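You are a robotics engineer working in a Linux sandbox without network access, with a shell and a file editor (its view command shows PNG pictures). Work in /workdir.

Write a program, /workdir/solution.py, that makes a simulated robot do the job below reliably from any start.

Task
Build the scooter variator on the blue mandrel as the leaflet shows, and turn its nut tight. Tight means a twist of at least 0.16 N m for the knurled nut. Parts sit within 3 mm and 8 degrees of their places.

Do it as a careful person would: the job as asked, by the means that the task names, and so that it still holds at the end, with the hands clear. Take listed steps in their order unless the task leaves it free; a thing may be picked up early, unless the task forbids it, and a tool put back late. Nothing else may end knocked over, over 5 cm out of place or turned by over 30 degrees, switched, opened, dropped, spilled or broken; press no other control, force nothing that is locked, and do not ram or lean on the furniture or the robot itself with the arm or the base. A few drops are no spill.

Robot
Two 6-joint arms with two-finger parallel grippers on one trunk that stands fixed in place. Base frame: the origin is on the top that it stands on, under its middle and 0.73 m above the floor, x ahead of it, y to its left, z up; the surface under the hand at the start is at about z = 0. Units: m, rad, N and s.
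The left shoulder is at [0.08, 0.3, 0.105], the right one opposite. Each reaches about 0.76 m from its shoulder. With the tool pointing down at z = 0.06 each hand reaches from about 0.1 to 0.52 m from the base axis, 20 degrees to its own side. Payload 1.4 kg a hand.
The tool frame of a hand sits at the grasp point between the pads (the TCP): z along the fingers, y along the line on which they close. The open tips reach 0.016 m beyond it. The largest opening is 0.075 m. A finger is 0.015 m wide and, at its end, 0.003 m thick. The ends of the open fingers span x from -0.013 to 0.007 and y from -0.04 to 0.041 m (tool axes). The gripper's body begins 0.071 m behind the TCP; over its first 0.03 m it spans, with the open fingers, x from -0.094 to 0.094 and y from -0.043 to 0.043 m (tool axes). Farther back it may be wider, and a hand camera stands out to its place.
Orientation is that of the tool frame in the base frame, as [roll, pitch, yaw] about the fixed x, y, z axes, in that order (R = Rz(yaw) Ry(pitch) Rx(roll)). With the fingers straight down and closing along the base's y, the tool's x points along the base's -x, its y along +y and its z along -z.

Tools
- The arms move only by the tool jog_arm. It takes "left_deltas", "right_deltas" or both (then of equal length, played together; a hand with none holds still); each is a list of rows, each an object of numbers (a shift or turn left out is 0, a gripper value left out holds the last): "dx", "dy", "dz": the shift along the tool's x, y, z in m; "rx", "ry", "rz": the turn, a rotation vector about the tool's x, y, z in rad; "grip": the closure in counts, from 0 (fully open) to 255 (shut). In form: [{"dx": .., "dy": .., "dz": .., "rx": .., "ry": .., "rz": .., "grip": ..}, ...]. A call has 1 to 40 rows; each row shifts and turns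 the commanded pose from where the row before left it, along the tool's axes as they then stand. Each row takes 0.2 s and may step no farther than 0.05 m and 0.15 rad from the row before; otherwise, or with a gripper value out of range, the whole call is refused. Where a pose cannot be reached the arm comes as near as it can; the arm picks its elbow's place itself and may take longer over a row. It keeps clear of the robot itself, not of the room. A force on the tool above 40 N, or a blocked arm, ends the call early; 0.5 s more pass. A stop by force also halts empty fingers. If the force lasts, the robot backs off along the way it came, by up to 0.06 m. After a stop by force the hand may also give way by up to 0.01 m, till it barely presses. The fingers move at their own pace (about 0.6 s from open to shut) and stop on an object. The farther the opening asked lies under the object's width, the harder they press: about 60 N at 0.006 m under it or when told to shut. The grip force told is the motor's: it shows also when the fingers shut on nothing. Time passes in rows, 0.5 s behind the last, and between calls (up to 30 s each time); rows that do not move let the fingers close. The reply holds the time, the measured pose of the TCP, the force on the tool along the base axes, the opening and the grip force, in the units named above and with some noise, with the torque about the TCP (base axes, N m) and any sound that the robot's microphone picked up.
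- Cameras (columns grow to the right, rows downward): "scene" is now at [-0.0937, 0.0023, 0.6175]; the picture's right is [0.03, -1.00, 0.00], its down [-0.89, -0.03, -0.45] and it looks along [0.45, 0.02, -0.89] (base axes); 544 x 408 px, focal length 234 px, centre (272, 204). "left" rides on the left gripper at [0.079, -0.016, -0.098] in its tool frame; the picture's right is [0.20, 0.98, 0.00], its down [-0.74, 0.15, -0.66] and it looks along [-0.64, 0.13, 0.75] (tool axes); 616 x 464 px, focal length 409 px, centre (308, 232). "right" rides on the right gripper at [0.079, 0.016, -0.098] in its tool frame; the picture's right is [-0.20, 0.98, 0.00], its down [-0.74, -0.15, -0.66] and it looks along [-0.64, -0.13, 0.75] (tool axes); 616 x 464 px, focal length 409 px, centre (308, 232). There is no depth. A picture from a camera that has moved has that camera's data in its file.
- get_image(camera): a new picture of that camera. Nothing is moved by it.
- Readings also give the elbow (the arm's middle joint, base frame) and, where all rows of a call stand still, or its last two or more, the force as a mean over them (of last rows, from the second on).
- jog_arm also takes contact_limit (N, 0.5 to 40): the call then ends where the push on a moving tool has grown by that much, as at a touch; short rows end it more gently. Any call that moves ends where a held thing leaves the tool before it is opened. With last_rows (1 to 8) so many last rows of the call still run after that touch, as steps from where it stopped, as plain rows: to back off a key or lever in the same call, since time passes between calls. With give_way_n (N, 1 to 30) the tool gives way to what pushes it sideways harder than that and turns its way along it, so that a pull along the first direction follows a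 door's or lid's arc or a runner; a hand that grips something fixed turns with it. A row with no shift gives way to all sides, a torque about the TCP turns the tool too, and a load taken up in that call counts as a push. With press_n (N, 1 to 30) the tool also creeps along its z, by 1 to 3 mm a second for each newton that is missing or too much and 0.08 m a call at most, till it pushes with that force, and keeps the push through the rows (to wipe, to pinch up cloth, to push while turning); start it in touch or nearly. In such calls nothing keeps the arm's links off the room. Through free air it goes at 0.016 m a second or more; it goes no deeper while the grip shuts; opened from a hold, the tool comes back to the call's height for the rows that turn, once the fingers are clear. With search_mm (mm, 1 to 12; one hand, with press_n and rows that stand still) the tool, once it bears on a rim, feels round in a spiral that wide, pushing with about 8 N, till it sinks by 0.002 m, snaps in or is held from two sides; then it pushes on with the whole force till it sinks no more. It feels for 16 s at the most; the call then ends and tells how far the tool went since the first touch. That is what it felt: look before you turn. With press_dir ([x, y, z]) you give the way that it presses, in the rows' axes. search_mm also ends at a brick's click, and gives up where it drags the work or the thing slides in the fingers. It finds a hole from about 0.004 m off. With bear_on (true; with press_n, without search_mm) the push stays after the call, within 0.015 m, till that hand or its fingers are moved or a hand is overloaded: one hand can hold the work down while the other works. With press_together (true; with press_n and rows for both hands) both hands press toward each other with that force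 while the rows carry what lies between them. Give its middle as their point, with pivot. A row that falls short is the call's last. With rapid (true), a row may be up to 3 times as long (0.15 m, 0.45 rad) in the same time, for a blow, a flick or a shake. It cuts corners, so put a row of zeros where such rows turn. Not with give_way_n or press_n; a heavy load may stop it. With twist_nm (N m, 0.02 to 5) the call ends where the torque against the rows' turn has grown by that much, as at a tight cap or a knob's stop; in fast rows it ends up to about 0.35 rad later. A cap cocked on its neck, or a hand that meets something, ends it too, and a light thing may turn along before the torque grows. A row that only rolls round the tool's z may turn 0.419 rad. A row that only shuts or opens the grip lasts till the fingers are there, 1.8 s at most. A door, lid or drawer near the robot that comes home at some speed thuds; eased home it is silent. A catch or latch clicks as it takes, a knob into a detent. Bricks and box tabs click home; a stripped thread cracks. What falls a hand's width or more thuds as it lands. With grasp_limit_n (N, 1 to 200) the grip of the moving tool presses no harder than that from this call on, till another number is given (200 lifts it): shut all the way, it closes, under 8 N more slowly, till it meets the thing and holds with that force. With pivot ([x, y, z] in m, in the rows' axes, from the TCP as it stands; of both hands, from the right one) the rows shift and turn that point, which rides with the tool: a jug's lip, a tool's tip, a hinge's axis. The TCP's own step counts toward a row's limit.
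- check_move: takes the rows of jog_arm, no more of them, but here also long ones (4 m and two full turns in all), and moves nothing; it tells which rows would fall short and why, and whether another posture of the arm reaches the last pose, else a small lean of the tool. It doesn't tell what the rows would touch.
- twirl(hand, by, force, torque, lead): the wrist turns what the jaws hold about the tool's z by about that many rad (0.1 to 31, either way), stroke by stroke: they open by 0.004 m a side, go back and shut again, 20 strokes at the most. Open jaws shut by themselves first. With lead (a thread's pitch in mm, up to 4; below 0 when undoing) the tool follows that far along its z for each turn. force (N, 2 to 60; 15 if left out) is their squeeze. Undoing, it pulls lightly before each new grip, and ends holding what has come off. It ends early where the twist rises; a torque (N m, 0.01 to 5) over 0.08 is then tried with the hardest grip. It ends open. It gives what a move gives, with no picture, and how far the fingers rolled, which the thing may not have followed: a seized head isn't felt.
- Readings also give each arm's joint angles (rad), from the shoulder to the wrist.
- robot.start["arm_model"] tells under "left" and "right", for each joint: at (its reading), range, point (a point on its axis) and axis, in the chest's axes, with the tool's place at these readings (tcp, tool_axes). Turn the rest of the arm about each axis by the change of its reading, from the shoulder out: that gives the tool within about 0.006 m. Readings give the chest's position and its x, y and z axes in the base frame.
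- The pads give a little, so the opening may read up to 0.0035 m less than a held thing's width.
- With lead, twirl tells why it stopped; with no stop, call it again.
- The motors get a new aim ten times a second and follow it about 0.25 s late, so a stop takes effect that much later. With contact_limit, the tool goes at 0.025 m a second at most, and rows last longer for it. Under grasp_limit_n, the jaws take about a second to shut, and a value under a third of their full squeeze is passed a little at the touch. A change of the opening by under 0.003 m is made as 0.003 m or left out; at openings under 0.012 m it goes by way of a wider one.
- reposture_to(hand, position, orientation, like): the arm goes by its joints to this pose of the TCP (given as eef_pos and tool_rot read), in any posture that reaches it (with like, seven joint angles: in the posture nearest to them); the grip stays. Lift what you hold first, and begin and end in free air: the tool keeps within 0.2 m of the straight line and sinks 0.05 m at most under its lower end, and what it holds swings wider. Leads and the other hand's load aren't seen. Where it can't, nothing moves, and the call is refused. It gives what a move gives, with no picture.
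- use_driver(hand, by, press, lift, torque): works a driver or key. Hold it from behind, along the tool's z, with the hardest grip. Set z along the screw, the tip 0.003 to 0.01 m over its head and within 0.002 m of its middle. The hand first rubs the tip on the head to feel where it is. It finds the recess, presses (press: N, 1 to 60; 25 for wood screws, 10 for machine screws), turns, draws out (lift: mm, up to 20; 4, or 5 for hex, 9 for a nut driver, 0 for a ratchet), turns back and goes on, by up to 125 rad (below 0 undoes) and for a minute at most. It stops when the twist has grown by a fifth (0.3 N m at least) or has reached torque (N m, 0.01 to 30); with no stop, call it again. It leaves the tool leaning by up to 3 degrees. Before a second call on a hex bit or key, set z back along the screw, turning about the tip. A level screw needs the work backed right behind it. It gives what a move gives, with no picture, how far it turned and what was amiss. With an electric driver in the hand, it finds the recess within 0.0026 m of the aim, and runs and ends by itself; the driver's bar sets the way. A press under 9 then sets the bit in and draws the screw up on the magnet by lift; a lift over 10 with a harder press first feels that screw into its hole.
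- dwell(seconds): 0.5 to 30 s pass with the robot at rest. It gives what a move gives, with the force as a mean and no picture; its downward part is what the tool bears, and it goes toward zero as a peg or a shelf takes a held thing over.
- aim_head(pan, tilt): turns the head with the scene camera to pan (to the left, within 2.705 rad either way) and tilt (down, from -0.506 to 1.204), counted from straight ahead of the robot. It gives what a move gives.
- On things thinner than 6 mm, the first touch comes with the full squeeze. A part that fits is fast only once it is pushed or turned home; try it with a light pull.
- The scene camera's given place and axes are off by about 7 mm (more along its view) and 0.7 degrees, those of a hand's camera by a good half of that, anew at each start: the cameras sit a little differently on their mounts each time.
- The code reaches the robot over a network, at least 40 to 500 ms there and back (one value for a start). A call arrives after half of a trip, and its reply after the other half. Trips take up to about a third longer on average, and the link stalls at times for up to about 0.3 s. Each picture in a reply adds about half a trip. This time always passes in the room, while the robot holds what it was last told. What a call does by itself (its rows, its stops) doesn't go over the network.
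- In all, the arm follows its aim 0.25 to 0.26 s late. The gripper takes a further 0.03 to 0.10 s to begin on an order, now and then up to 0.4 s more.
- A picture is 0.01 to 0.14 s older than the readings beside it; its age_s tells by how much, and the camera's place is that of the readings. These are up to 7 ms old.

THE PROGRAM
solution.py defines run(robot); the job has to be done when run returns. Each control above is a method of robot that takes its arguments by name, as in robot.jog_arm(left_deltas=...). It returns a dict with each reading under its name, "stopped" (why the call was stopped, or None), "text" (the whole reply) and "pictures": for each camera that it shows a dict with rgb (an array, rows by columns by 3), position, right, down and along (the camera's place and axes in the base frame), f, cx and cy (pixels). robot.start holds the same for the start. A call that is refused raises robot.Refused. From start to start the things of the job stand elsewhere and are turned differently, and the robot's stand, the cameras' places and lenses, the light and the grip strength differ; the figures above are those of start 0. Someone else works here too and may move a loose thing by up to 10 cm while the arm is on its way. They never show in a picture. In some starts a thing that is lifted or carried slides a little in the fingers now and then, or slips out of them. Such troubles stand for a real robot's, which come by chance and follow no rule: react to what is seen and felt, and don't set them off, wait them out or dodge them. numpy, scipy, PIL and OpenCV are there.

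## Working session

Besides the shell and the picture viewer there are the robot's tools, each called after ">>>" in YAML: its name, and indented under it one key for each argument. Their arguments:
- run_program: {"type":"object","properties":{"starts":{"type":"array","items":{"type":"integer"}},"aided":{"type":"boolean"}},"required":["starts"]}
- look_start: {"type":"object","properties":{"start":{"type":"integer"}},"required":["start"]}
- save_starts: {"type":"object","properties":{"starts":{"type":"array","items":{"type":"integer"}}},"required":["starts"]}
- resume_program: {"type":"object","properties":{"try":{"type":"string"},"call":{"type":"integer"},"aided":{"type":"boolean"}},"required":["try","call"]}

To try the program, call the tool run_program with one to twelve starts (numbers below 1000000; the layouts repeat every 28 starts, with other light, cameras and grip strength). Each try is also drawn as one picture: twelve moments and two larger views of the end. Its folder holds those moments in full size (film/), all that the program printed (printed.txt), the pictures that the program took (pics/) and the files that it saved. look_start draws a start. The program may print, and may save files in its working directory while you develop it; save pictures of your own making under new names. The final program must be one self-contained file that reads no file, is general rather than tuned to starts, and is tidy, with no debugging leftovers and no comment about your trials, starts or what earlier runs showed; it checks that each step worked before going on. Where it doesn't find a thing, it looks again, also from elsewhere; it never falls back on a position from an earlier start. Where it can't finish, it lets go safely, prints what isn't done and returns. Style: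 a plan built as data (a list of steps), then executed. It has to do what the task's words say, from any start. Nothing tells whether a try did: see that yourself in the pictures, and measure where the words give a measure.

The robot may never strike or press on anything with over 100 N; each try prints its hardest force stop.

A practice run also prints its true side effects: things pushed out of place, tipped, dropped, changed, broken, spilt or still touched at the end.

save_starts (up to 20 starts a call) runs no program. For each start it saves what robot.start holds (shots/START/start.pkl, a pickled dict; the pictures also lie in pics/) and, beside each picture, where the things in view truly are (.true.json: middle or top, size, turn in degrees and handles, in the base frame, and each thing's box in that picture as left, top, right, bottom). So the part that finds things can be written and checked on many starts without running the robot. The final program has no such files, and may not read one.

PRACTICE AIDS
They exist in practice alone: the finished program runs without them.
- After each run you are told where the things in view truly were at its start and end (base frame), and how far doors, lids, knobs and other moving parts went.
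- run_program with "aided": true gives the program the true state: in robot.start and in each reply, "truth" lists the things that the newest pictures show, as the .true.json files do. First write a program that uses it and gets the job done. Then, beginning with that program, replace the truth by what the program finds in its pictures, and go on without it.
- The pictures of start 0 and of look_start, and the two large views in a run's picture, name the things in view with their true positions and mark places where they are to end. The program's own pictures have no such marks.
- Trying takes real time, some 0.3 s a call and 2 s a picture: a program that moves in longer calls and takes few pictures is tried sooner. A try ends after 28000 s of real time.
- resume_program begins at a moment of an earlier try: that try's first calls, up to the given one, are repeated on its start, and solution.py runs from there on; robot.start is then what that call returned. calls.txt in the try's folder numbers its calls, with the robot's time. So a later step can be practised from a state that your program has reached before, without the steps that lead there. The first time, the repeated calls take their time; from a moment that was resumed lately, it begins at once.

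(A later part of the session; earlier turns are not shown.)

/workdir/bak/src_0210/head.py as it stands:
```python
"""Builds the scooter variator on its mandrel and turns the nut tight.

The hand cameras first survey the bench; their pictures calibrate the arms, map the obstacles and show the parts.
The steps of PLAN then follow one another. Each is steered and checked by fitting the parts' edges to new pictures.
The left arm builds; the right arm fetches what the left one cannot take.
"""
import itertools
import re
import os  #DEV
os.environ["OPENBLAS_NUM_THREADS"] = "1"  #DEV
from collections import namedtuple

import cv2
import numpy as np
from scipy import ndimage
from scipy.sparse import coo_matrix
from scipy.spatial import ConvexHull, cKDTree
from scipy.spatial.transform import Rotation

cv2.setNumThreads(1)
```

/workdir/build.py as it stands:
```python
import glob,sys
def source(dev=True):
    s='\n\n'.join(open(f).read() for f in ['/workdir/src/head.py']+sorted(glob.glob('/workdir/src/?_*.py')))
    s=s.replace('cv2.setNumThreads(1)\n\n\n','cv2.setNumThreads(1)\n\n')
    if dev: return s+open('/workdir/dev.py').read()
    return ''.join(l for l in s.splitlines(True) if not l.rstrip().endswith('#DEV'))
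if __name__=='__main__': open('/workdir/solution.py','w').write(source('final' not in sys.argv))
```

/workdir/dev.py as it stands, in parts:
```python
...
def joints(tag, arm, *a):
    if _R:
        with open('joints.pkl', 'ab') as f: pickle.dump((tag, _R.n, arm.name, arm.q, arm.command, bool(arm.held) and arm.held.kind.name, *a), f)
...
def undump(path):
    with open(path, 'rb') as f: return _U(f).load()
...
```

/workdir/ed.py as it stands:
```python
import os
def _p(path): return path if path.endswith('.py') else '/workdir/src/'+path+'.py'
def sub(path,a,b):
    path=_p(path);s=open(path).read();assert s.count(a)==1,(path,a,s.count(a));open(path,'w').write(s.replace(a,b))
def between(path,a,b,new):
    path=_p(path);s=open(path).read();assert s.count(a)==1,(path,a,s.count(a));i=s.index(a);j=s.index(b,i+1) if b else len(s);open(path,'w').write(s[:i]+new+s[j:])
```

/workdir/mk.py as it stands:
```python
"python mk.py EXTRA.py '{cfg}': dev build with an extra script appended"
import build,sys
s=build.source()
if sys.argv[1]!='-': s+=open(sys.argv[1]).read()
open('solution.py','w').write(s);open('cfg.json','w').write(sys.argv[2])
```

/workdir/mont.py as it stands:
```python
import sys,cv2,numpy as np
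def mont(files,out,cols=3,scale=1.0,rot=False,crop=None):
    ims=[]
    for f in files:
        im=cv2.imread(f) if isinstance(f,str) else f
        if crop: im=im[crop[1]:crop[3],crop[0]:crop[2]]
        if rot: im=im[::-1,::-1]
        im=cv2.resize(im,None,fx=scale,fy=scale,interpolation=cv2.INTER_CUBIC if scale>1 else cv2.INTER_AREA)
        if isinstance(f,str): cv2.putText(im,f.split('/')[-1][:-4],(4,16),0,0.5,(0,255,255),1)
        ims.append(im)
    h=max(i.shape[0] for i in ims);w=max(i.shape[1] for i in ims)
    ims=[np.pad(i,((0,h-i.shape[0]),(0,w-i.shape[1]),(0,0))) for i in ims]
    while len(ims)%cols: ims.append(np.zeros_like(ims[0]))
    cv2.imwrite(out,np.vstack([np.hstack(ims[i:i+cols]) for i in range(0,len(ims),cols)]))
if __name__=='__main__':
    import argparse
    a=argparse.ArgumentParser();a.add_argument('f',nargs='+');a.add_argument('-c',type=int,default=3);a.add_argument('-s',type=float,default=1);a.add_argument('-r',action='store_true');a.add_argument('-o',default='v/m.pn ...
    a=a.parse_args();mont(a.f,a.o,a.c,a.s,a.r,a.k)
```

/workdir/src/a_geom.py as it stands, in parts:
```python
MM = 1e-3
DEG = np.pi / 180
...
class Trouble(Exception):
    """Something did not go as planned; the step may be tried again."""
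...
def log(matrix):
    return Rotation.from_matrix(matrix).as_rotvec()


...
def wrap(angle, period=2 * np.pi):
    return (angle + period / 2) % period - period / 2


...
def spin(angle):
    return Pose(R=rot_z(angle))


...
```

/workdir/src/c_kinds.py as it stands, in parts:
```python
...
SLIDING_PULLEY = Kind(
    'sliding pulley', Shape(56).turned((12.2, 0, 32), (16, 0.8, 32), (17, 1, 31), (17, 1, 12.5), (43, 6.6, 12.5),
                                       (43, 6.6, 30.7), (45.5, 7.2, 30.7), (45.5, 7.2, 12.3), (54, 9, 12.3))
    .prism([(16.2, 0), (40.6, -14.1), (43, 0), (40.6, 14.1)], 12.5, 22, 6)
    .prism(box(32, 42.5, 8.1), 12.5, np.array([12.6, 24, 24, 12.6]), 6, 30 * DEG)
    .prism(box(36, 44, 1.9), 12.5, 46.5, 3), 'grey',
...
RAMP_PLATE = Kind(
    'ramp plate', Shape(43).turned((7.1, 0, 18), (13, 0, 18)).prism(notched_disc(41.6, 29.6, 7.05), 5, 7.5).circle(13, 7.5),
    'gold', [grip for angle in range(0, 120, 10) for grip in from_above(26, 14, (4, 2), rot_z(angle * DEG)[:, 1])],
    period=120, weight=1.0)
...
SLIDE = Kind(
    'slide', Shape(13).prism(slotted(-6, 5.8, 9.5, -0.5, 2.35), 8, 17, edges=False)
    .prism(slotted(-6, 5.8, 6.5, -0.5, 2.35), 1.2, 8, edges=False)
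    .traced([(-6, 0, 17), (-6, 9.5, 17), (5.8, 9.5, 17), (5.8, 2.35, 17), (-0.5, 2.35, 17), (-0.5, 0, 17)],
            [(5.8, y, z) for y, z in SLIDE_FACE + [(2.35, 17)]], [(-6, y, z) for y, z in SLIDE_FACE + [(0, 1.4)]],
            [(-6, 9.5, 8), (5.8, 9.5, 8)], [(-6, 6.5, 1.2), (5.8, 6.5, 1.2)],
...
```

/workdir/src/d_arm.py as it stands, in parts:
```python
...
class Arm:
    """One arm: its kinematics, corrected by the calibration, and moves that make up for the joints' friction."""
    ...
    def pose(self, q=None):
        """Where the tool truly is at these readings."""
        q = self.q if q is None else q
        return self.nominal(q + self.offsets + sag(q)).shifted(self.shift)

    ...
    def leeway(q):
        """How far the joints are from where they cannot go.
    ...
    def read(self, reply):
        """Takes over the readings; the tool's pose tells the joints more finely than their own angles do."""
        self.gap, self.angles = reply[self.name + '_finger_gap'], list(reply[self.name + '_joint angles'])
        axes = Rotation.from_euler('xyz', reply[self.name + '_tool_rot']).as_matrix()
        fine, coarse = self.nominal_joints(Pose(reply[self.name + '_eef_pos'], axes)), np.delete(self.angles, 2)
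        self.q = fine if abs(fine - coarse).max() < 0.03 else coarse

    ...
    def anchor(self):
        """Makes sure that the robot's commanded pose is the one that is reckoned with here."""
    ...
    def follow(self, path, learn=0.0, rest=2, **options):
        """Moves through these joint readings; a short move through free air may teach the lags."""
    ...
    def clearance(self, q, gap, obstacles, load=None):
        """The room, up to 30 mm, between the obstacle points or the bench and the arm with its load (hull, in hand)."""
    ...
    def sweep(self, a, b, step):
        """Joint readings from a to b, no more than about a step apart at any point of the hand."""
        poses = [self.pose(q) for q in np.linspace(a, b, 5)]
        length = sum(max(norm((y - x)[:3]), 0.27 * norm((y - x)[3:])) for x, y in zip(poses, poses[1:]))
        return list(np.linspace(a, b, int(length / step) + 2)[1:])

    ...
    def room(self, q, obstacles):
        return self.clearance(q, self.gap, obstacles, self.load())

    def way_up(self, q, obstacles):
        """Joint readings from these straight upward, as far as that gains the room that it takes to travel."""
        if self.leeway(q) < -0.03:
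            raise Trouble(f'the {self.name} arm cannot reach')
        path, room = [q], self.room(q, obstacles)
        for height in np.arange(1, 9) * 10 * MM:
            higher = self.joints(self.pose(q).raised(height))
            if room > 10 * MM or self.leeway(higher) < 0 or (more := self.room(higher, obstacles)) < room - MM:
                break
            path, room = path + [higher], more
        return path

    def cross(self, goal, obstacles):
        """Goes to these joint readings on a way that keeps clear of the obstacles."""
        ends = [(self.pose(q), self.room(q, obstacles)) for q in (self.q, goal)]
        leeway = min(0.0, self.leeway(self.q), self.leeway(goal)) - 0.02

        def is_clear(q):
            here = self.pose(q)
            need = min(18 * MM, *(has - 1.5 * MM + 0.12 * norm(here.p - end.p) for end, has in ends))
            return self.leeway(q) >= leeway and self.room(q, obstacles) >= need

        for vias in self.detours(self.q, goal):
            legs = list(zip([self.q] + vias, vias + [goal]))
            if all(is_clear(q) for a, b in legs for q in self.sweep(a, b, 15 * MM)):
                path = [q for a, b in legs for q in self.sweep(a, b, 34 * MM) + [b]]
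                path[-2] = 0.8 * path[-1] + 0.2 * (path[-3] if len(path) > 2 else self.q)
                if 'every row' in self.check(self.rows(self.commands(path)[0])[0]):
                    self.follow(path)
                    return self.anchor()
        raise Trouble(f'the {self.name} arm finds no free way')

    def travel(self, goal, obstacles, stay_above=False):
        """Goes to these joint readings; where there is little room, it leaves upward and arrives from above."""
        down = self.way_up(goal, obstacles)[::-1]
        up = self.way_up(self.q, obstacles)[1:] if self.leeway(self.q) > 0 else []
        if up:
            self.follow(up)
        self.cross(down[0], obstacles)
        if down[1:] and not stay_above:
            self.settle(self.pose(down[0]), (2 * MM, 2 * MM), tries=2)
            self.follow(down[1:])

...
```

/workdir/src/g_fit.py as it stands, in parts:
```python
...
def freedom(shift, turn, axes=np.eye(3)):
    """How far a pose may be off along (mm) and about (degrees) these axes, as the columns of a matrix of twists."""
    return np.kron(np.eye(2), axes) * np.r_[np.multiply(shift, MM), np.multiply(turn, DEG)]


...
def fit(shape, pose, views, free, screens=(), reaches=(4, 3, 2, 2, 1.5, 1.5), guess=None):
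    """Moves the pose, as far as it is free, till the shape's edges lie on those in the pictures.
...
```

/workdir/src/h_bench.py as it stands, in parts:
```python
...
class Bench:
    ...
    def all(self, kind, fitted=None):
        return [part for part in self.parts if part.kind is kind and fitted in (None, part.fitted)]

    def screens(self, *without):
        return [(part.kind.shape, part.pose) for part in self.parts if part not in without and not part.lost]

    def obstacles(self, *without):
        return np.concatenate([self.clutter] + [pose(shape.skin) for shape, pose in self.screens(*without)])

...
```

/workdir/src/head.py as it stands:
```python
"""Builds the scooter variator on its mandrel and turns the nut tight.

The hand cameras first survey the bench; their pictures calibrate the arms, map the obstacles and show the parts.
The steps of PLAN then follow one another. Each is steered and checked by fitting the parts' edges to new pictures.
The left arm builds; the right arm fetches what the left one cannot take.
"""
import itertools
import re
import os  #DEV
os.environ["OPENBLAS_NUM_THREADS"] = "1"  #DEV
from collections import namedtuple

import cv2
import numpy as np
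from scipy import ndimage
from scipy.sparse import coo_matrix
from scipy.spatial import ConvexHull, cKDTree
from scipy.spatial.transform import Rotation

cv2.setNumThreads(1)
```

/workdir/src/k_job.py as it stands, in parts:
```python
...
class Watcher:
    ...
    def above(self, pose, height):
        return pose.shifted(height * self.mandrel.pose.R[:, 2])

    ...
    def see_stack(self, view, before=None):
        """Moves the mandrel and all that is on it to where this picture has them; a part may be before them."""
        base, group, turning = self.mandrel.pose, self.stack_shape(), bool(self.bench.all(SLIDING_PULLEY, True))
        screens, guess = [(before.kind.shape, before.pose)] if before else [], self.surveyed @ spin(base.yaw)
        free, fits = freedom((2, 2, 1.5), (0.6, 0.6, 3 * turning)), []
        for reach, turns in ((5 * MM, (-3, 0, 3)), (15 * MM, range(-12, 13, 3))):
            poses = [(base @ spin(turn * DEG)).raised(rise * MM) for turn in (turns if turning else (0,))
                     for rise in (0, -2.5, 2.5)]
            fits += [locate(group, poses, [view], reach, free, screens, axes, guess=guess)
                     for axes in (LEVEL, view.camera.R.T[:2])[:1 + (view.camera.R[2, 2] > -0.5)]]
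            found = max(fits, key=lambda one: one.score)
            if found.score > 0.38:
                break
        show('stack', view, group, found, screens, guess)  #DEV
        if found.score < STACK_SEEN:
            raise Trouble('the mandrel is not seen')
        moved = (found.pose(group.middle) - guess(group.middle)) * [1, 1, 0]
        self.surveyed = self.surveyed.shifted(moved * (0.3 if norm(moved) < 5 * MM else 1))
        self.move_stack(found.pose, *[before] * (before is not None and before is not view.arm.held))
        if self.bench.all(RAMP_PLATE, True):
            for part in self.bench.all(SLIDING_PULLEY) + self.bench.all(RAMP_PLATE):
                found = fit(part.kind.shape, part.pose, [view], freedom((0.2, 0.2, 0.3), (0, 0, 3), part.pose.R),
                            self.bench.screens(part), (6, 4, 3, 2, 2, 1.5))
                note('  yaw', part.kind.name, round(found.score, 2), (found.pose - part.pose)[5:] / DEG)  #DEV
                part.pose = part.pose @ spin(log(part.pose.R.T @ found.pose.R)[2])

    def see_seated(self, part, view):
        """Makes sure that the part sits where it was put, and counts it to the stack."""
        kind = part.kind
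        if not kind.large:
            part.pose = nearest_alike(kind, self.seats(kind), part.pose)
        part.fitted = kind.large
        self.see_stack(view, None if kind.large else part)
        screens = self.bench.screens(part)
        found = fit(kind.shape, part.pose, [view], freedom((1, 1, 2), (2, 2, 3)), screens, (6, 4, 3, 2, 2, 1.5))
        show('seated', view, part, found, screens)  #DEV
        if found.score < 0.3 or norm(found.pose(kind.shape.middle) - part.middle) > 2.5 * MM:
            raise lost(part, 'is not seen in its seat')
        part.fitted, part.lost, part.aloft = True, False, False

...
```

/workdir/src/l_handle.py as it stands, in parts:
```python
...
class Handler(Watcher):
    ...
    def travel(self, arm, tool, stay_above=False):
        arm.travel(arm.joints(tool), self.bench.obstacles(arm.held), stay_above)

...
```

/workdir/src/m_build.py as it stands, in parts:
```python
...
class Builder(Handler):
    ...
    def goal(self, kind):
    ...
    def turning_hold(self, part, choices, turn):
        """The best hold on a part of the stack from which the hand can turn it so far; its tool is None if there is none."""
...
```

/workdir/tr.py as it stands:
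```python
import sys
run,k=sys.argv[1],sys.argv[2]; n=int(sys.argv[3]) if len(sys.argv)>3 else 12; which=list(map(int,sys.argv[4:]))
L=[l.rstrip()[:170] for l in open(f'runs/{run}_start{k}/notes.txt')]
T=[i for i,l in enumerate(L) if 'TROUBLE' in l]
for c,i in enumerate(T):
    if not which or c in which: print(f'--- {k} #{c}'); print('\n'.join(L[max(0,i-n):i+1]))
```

View /workdir/v/m.png

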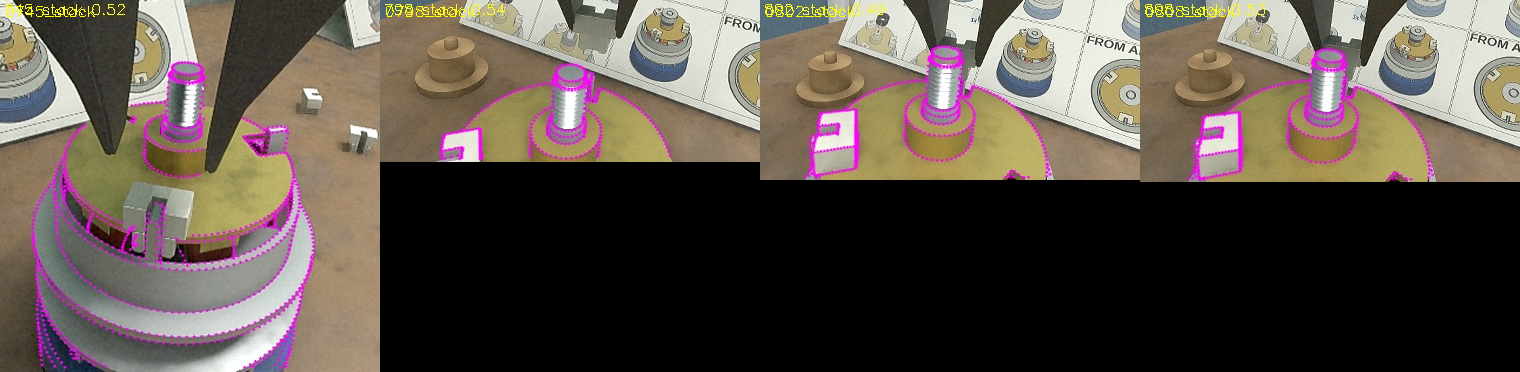

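```bash
cd /workdir && cat > u34.py <<'E'
exec(open('off.py').read())
def note(*a): print(*a)
j=undump('runs/026_start134/job17_call746.pkl'); arm=j.left
for tag in ('1101','1141'):
    v=undump(f'runs/026_start134/ov/{tag}_stack.pkl')[0]; arm.q=arm.command=v.arm.q; arm.gap=0.038
    ramp,=j.bench.all(RAMP_PLATE); ob=j.bench.obstacles()
    hold=j.turning_hold(ramp,RAMP_PLATE.grips,60*DEG); goal=arm.joints(j.above(hold.tool,25*MM))
    print('q',arm.q.round(2).tolist(),arm.leeway(arm.q),arm.room(arm.q,ob),arm.pose().p*1e3); print('goal',goal.round(2).tolist(),arm.leeway(goal),arm.room(goal,ob),hold.cost)
    down=arm.way_up(goal,ob); print([round(arm.room(q,ob)*1e3,1) for q in down]); up=arm.way_up(arm.q,ob); print([round(arm.room(q,ob)*1e3,1) for q in up])
    print([round(arm.room(q,ob)*1e3,1) for q in arm.sweep(up[-1],down[-1],15*MM)])
    print([(round(g*1e3),round(arm.clearance(arm.q,g,ob)*1e3,1)) for g in (0,.02,.038)])
E
timeout 300 python u34.py; sed -n 1095,1104p runs/026_start134/texts.txt | cut -c1-200
```

```text
q [0.78, 0.3, 1.3, 1.38, 1.49, -1.47] 0.1395209665746168 0.029298993080350458 [347.7  45.8 171.5]
goal [0.77, 0.39, 1.29, 1.2, 1.73, 0.51] 0.3183822143208789 0.013121720779868633 0.26556232263272983
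[np.float64(13.1)]
[np.float64(29.3)]
[np.float64(28.6), np.float64(27.9), np.float64(27.2), np.float64(26.5), np.float64(25.7), np.float64(25.1), np.float64(25.1), np.float64(25.5), np.float64(25.8), np.float64(25.9), np.float64(25.9), np.float64(25.7), np.float64(25.4), np.float64(25.0), np.float64(24.4), np.float64(23.6), np.float64(22.8), np.float64(21.8), np.float64(20.7), np.float64(19.4), np.float64(18.0), np.float64(16.6), np.float64(15.0), np.float64(13.3), np.float64(11.5), np.float64(9.7), np.float64(8.1), np.float64(6.8), np.float64(5.7), np.float64(5.4), np.float64(5.3), np.float64(6.2), np.float64(7.2), np.float64(8.4), np.float64(9.8), np.float64(11.4), np.float64(13.1)]
[(0, np.float64(29.3)), (20, np.float64(29.3)), (38, np.float64(29.3))]
q [0.78, 0.3, 1.3, 1.38, 1.49, -1.47] 0.1378188240695434 0.027614021756093524 [348.4  46.4 169.7]
goal [0.77, 0.39, 1.29, 1.2, 1.73, 0.51] 0.3183822143208789 0.013121720779868633 0.26556232263272983
[np.float64(13.1)]
[np.float64(27.6)]
[np.float64(27.0), np.float64(26.3), np.float64(25.7), np.float64(25.0), np.float64(24.4), np.float64(24.5), np.float64(25.0), np.float64(25.4), np.float64(25.7), np.float64(25.8), np.float64(25.8), np.float64(25.6), np.float64(25.3), np.float64(24.9), np.float64(24.3), np.float64(23.5), np.float64(22.7), np.float64(21.7), np.float64(20.5), np.float64(19.3), np.float64(17.9), np.float64(16.4), np.float64(14.9), np.float64(13.2), np.float64(11.4), np.float64(9.6), np.float64(7.9), np.float64(6.7), np.float64(5.6), np.float64(5.3), np.float64(5.2), np.float64(6.0), np.float64(7.1), np.float64(8.3), np.float64(9.7), np.float64(11.3), np.float64(13.1)]
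[(0, np.float64(27.6)), (20, np.float64(27.6)), (38, np.float64(27.6))]
1095 1638.7 jog_arm  ||  
1096 1639.5 reposture_to  ||  
1097 1639.5 get_image  || taken 
1098 1639.5 check_move  || every row is in reach 
1099 1647.0 jog_arm  ||  
1100 1647.9 reposture_to  ||  
1101 1647.9 get_image  || taken 
1102 1654.6 jog_arm  ||  
1103 1668.5 dwell  ||  
1104 1670.2 dwell  ||  
```

```bash
cd /workdir && cat > e42.py <<'E'
from ed import *
sub('d_arm','''    def way_up(self, q, obstacles):
        """Joint readings from these straight upward, as far as that gains the room that it takes to travel."""''','''    def way_up(self, q, obstacles, enough):
        """Joint readings from these straight upward, as far as that gains room and till there is enough."""''')
sub('d_arm','if room > 10 * MM or self.leeway(higher)','if room > enough or self.leeway(higher)')
sub('d_arm','''"""Goes to these joint readings on a way that keeps clear of the obstacles."""''','''"""Goes to these joint readings on a way that keeps clear of the obstacles; tells whether there is one."""''')
sub('d_arm','''                    self.follow(path)
                    return self.anchor()
        raise Trouble(f'the {self.name} arm finds no free way')
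''','''                    self.follow(path)
                    self.anchor()
                    return True
        return False
''')
between('d_arm','''        down = self.way_up(goal, obstacles)[::-1]''','''        if down[1:] and not stay_above''','''        for enough in (10 * MM, 26 * MM):
            down = self.way_up(goal, obstacles, enough)[::-1]
            up = self.way_up(self.q, obstacles, enough)[1:] if self.leeway(self.q) > 0 else []
            if up:
                self.follow(up)
            if self.cross(down[0], obstacles):
                break
        else:
            raise Trouble(f'the {self.name} arm finds no free way')
''')
between('k_job','''        if self.bench.all(RAMP_PLATE, True):
            for part in self.bench.all(SLIDING_PULLEY) + self.bench.all(RAMP_PLATE):''','''    def see_seated''','''        if self.bench.all(RAMP_PLATE, True):
            self.see_play(view)

    def see_play(self, view):
        """Finds how the ramp plate and the sliding pulley are turned, within the play that they have to one another."""
        (ramp,), (pulley,) = self.bench.all(RAMP_PLATE), self.bench.all(SLIDING_PULLEY)
        for part in (pulley, ramp):
            found = fit(part.kind.shape, part.pose, [view], freedom((0.2, 0.2, 0.3), (0, 0, 3), part.pose.R),
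                        self.bench.screens(part), (6, 4, 3, 2, 2, 1.5))
            note('  yaw', part.kind.name, round(found.score, 2), (found.pose - part.pose)[5:] / DEG)  #DEV
            if found.score > 0.42:
                part.pose = part.pose @ spin(log(part.pose.R.T @ found.pose.R)[2])
        askew = wrap(pulley.pose.yaw - ramp.pose.yaw, RAMP_PLATE.period)
        play = (1.5 if self.bench.all(SLIDE, True) else 8) * DEG
        pulley.pose = pulley.pose @ spin(np.clip(askew, -play, play) - askew)

''')
E
python e42.py; grep -n "way_up\|\.cross(" src/*.py | grep -v np.cross; cat > u35.py <<'E'
import glob,re,numpy as np
for f in sorted(glob.glob('runs/02[0126]_start*/notes.txt')):
    txt=open(f).read(); out=[]
    for m in re.finditer(r'===== \d+ put on slide (\d) of 3\n(.*?)(?=\n\[\d+ \d+\] =====|\Z)',txt,re.S):
        b=m[2]; plan=re.findall(r'plan slide (\d+) ([\d.]+)',b); ys=[float(x) for x in re.findall(r'yaw sliding pulley ([\d.]+)',b)]
        ra=[float(x) for x in re.findall(r'yaw ramp plate ([\d.]+)',b)]
        out.append(f"{'T' if '] turn ' in b else ' '}{plan[-1][1] if plan else '':4} v{np.median(ys[-4:]) if ys else 0:.2f} r{min(ra or [0]):.2f} n{b.count('sink 10')}/{b.count('sink ')-b.count('sink 10')} {'!'*b.count('TROUBLE'):2}")
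    print(f[5:17],' | '.join(out))
E
python u35.py
```

```text
src/d_arm.py:304:    def way_up(self, q, obstacles, enough):
src/d_arm.py:340:            down = self.way_up(goal, obstacles, enough)[::-1]
src/d_arm.py:341:            up = self.way_up(self.q, obstacles, enough)[1:] if self.leeway(self.q) > 0 else []
src/d_arm.py:344:            if self.cross(down[0], obstacles):
020_start34/ 
020_start35/ 
020_start36/  0.95 v0.40 r0.54 n1/1 !  |  0.88 v0.62 r0.47 n1/1    |  0.82 v0.39 r0.59 n1/1   
020_start37/  0.37 v0.63 r0.50 n1/1    |  0.37 v0.42 r0.58 n1/1    |  0.74 v0.62 r0.43 n1/1   
020_start38/  0.37 v0.64 r0.48 n1/1    |  0.36 v0.32 r0.59 n1/1    |  0.27 v0.34 r0.48 n1/2   
020_start42/  0.2  v0.40 r0.56 n1/1    |  0.67 v0.67 r0.44 n1/1    |  0.54 v0.46 r0.57 n1/1   
021_start34/  0.5  v0.35 r0.55 n1/1    |  0.71 v0.58 r0.49 n1/1    |  0.53 v0.61 r0.45 n1/1   
021_start43/  0.8  v0.59 r0.51 n1/4    |  0.33 v0.38 r0.51 n1/1    |       v0.00 r0.00 n0/0 !!!!!
021_start44/  0.46 v0.60 r0.48 n1/1    |  0.73 v0.59 r0.43 n1/2 !  |  0.9  v0.26 r0.52 n5/2 ! 
021_start46/  0.41 v0.65 r0.49 n1/1    |  0.43 v0.34 r0.57 n1/3    |       v0.00 r0.00 n0/0 !!!!!
021_start47/  0.44 v0.60 r0.44 n1/2    |  0.58 v0.29 r0.48 n2/7    |  0.58 v0.28 r0.33 n1/1   
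021_start48/  0.26 v0.40 r0.50 n1/1    |  1.13 v0.36 r0.45 n1/1    |  0.47 v0.56 r0.42 n1/1   
021_start49/  0.51 v0.62 r0.55 n2/2    |  0.68 v0.41 r0.42 n5/13 !  |  0.6  v0.35 r0.56 n3/12   
022_start51/  0.62 v0.44 r0.65 n1/1    |  0.49 v0.62 r0.50 n1/1    |  0.62 v0.42 r0.52 n2/7   
022_start52/  0.69 v0.39 r0.51 n1/1    |  0.54 v0.58 r0.47 n1/1    |  0.53 v0.62 r0.41 n1/1   
022_start53/  0.28 v0.47 r0.55 n1/1    |  0.49 v0.54 r0.43 n1/1    |  1.05 v0.57 r0.39 n1/1   
022_start54/  0.67 v0.35 r0.50 n1/1    |  0.5  v0.64 r0.47 n1/1    |  0.54 v0.64 r0.45 n1/3   
022_start55/ 
026_start112  0.21 v0.41 r0.57 n1/2    |  0.56 v0.59 r0.47 n1/1    |  0.57 v0.39 r0.55 n1/1   
026_start119  0.59 v0.57 r0.46 n1/1    |  0.68 v0.35 r0.57 n1/1    |  1.05 v0.56 r0.48 n1/1   
026_start125  0.3  v0.35 r0.57 n1/1    |  0.59 v0.67 r0.45 n1/4    |  0.55 v0.65 r0.52 n1/1   
026_start127  0.81 v0.61 r0.53 n1/3    |  0.39 v0.38 r0.53 n1/2    |  0.43 v0.34 r0.36 n1/2   
026_start130  0.41 v0.64 r0.53 n1/1    |  0.42 v0.37 r0.51 n1/1    |  0.45 v0.38 r0.48 n1/2   
026_start134  0.49 v0.63 r0.56 n1/1    | T0.51 v0.49 r0.58 n10/32 !!!!!!
```

```bash
cd /workdir && cat > e43.py <<'E'
from ed import *
sub('k_job','''        for part in (pulley, ramp):
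            found = fit(part.kind.shape, part.pose, [view], freedom((0.2''','''        plain, play = (0.45, 1.5 * DEG) if self.bench.all(SLIDE, True) else (0.3, 8 * DEG)
        for part in (pulley, ramp):
            found = fit(part.kind.shape, part.pose, [view], freedom((0.2''')
sub('k_job','if found.score > 0.42:','if found.score > plain:')
sub('k_job','''        play = (1.5 if self.bench.all(SLIDE, True) else 8) * DEG
''','')
E
python e43.py; cat > u36.py <<'E'
exec(open('off.py').read())
def note(*a): pass
j=undump('runs/026_start134/job17_call746.pkl'); (ramp,),(pul,)=j.bench.all(RAMP_PLATE),j.bench.all(SLIDING_PULLEY)
for f in sorted(glob.glob('runs/026_start134/ov/*_stack.pkl')):
    n=int(f.split('/')[-1][:4])
    if 746<n<1000:
        v=undump(f)[0]; h=v.arm.held
        j.see_stack(v,h); print(n,round(wrap(pul.pose.yaw-ramp.pose.yaw,RAMP_PLATE.period)/DEG,1),round(ramp.pose.yaw/DEG,1),end=' | ')
arm=j.left; v=undump('runs/026_start134/ov/1101_stack.pkl')[0]; arm.q=arm.command=v.arm.q; arm.gap=0.038; ob=j.bench.obstacles()
hold=j.turning_hold(ramp,RAMP_PLATE.grips,60*DEG); goal=arm.joints(j.above(hold.tool,25*MM))
Arm.check=lambda s,r:'every row'; Arm.anchor=lambda s:0; Arm.settle=lambda *a,**k:0
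def fol(s,p): print('follow',len(p)); s.q=s.command=p[-1]
Arm.follow=fol; arm.travel(goal,ob)
E
timeout 400 python u36.py; python tr.py 026 119 8; python tr.py 026 125 6
```

```text
798 0.9 -105.0 | 802 1.0 -105.2 | 808 1.0 -105.2 | 811 1.1 -105.1 | 814 1.1 -105.2 | 820 1.1 -105.3 | 826 1.1 -105.2 | 828 1.0 -105.0 | 830 1.0 -105.3 | 836 1.1 -105.3 | 841 1.1 -105.4 | 845 1.1 -105.3 | 848 1.0 -105.2 | 859 -0.1 -106.8 | 862 -0.1 -106.8 | 870 -0.1 -106.8 | 878 -0.2 -106.6 | 880 -0.1 -106.8 | 883 -0.0 -106.8 | 889 0.1 -107.0 | 905 0.4 -108.6 | 913 0.5 -108.5 | 917 0.5 -108.6 | 958 1.1 -109.0 | 978 1.2 -109.1 | 981 1.1 -109.3 | 988 1.1 -109.5 | 999 1.1 -109.1 | follow 18
follow 4
--- 119 #0
[1022 1569] seated slide 0.56 217 [-0.1  0.8 -0.2 -1.8  0.3  0.1]
[1023 1573] ===== 19 put on the spacer
[1085 1573] plan spacer 5 0.79 0.0 [ 1.  -0.3  2.5  0.9  1.6  0.6] [0.6 0.3 1.4 1.4 1.5 2. ]
[1091 1605] part spacer 0.65 358 [ 0.4 -0.7  1.   0.   0.1 -0. ]
[1092 1607] at grip [ 0.1  0.   0.2 -0.7 -1.2 -2.5]
[1092 1607] at grip [ 0.1  0.   0.2 -0.7 -1.2 -2.5]
[1093 1608] gap 24.4 26.000000000000004
[1095 1611] hold spacer 0.63 257 [ 0.5  0.2 -0.   0.2  0.6 -0. ]
[1095 1611] TROUBLE the spacer is held askew
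--- 125 #0
[536 742] hold roller 0.52 41 [-0.5 -0.2  1.4  0.   0.  -0.6]
[541 748] hold roller 0.62 44 [ 0.9  0.  -1.6 -0.5 -0.  -0. ]
[544 752] put down [ 0.1  0.8  2.4 -0.9  1.1 -3.4]
[547 756] part roller 0.64 95 [ 1.1 -2.5  1.1 -0.  -0.3 -2.3]
[550 763] plan roller 0 0.71 0.0 [ 1.4  0.4  1.7  1.   1.6 -0.3] [ 0.7  0.2  1.7  1.2  1.4 -1.4]
[556 773] part roller 0.28 175 [-9.6 -0.9  6.7  0.   0.3 -0.1]
[556 773] TROUBLE the roller is not in its place
--- 125 #1
[804 1109] plan spacer 1 0.68 0.0 [0.8 0.7 1.3 0.8 1.6 0.2] [0.5 0.  1.8 1.  1.6 0. ]
[816 1128] part spacer 0.7 354 [-0.8 -1.3  0.   0.   0.3 -0. ]
[819 1131] part spacer 0.69 355 [ 0.3  0.1 -0.3  0.  -0.  -0. ]
[820 1133] at grip [-0.6  0.7 -0.1 -0.2 -1.  -2.6]
[820 1133] at grip [-0.6  0.7 -0.1 -0.2 -1.  -2.6]
[821 1134] gap 24.2 26.000000000000004
[822 1136] TROUBLE the left arm stopped: stopped in row 8 (left hand): the held thing left the tool; the commanded pose is now the measured one
```

```bash
cd /workdir && python build.py final && python chk.py | grep -v "unused local\|attr? self C"; python mk.py - '{"views":1,"peek":0,"attempts":6}'; cp -r src bak/src_0330
```

```text
unused globals ['all_round', 'fin_grip', 'run']
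unused defs ['run']
long lines []
```

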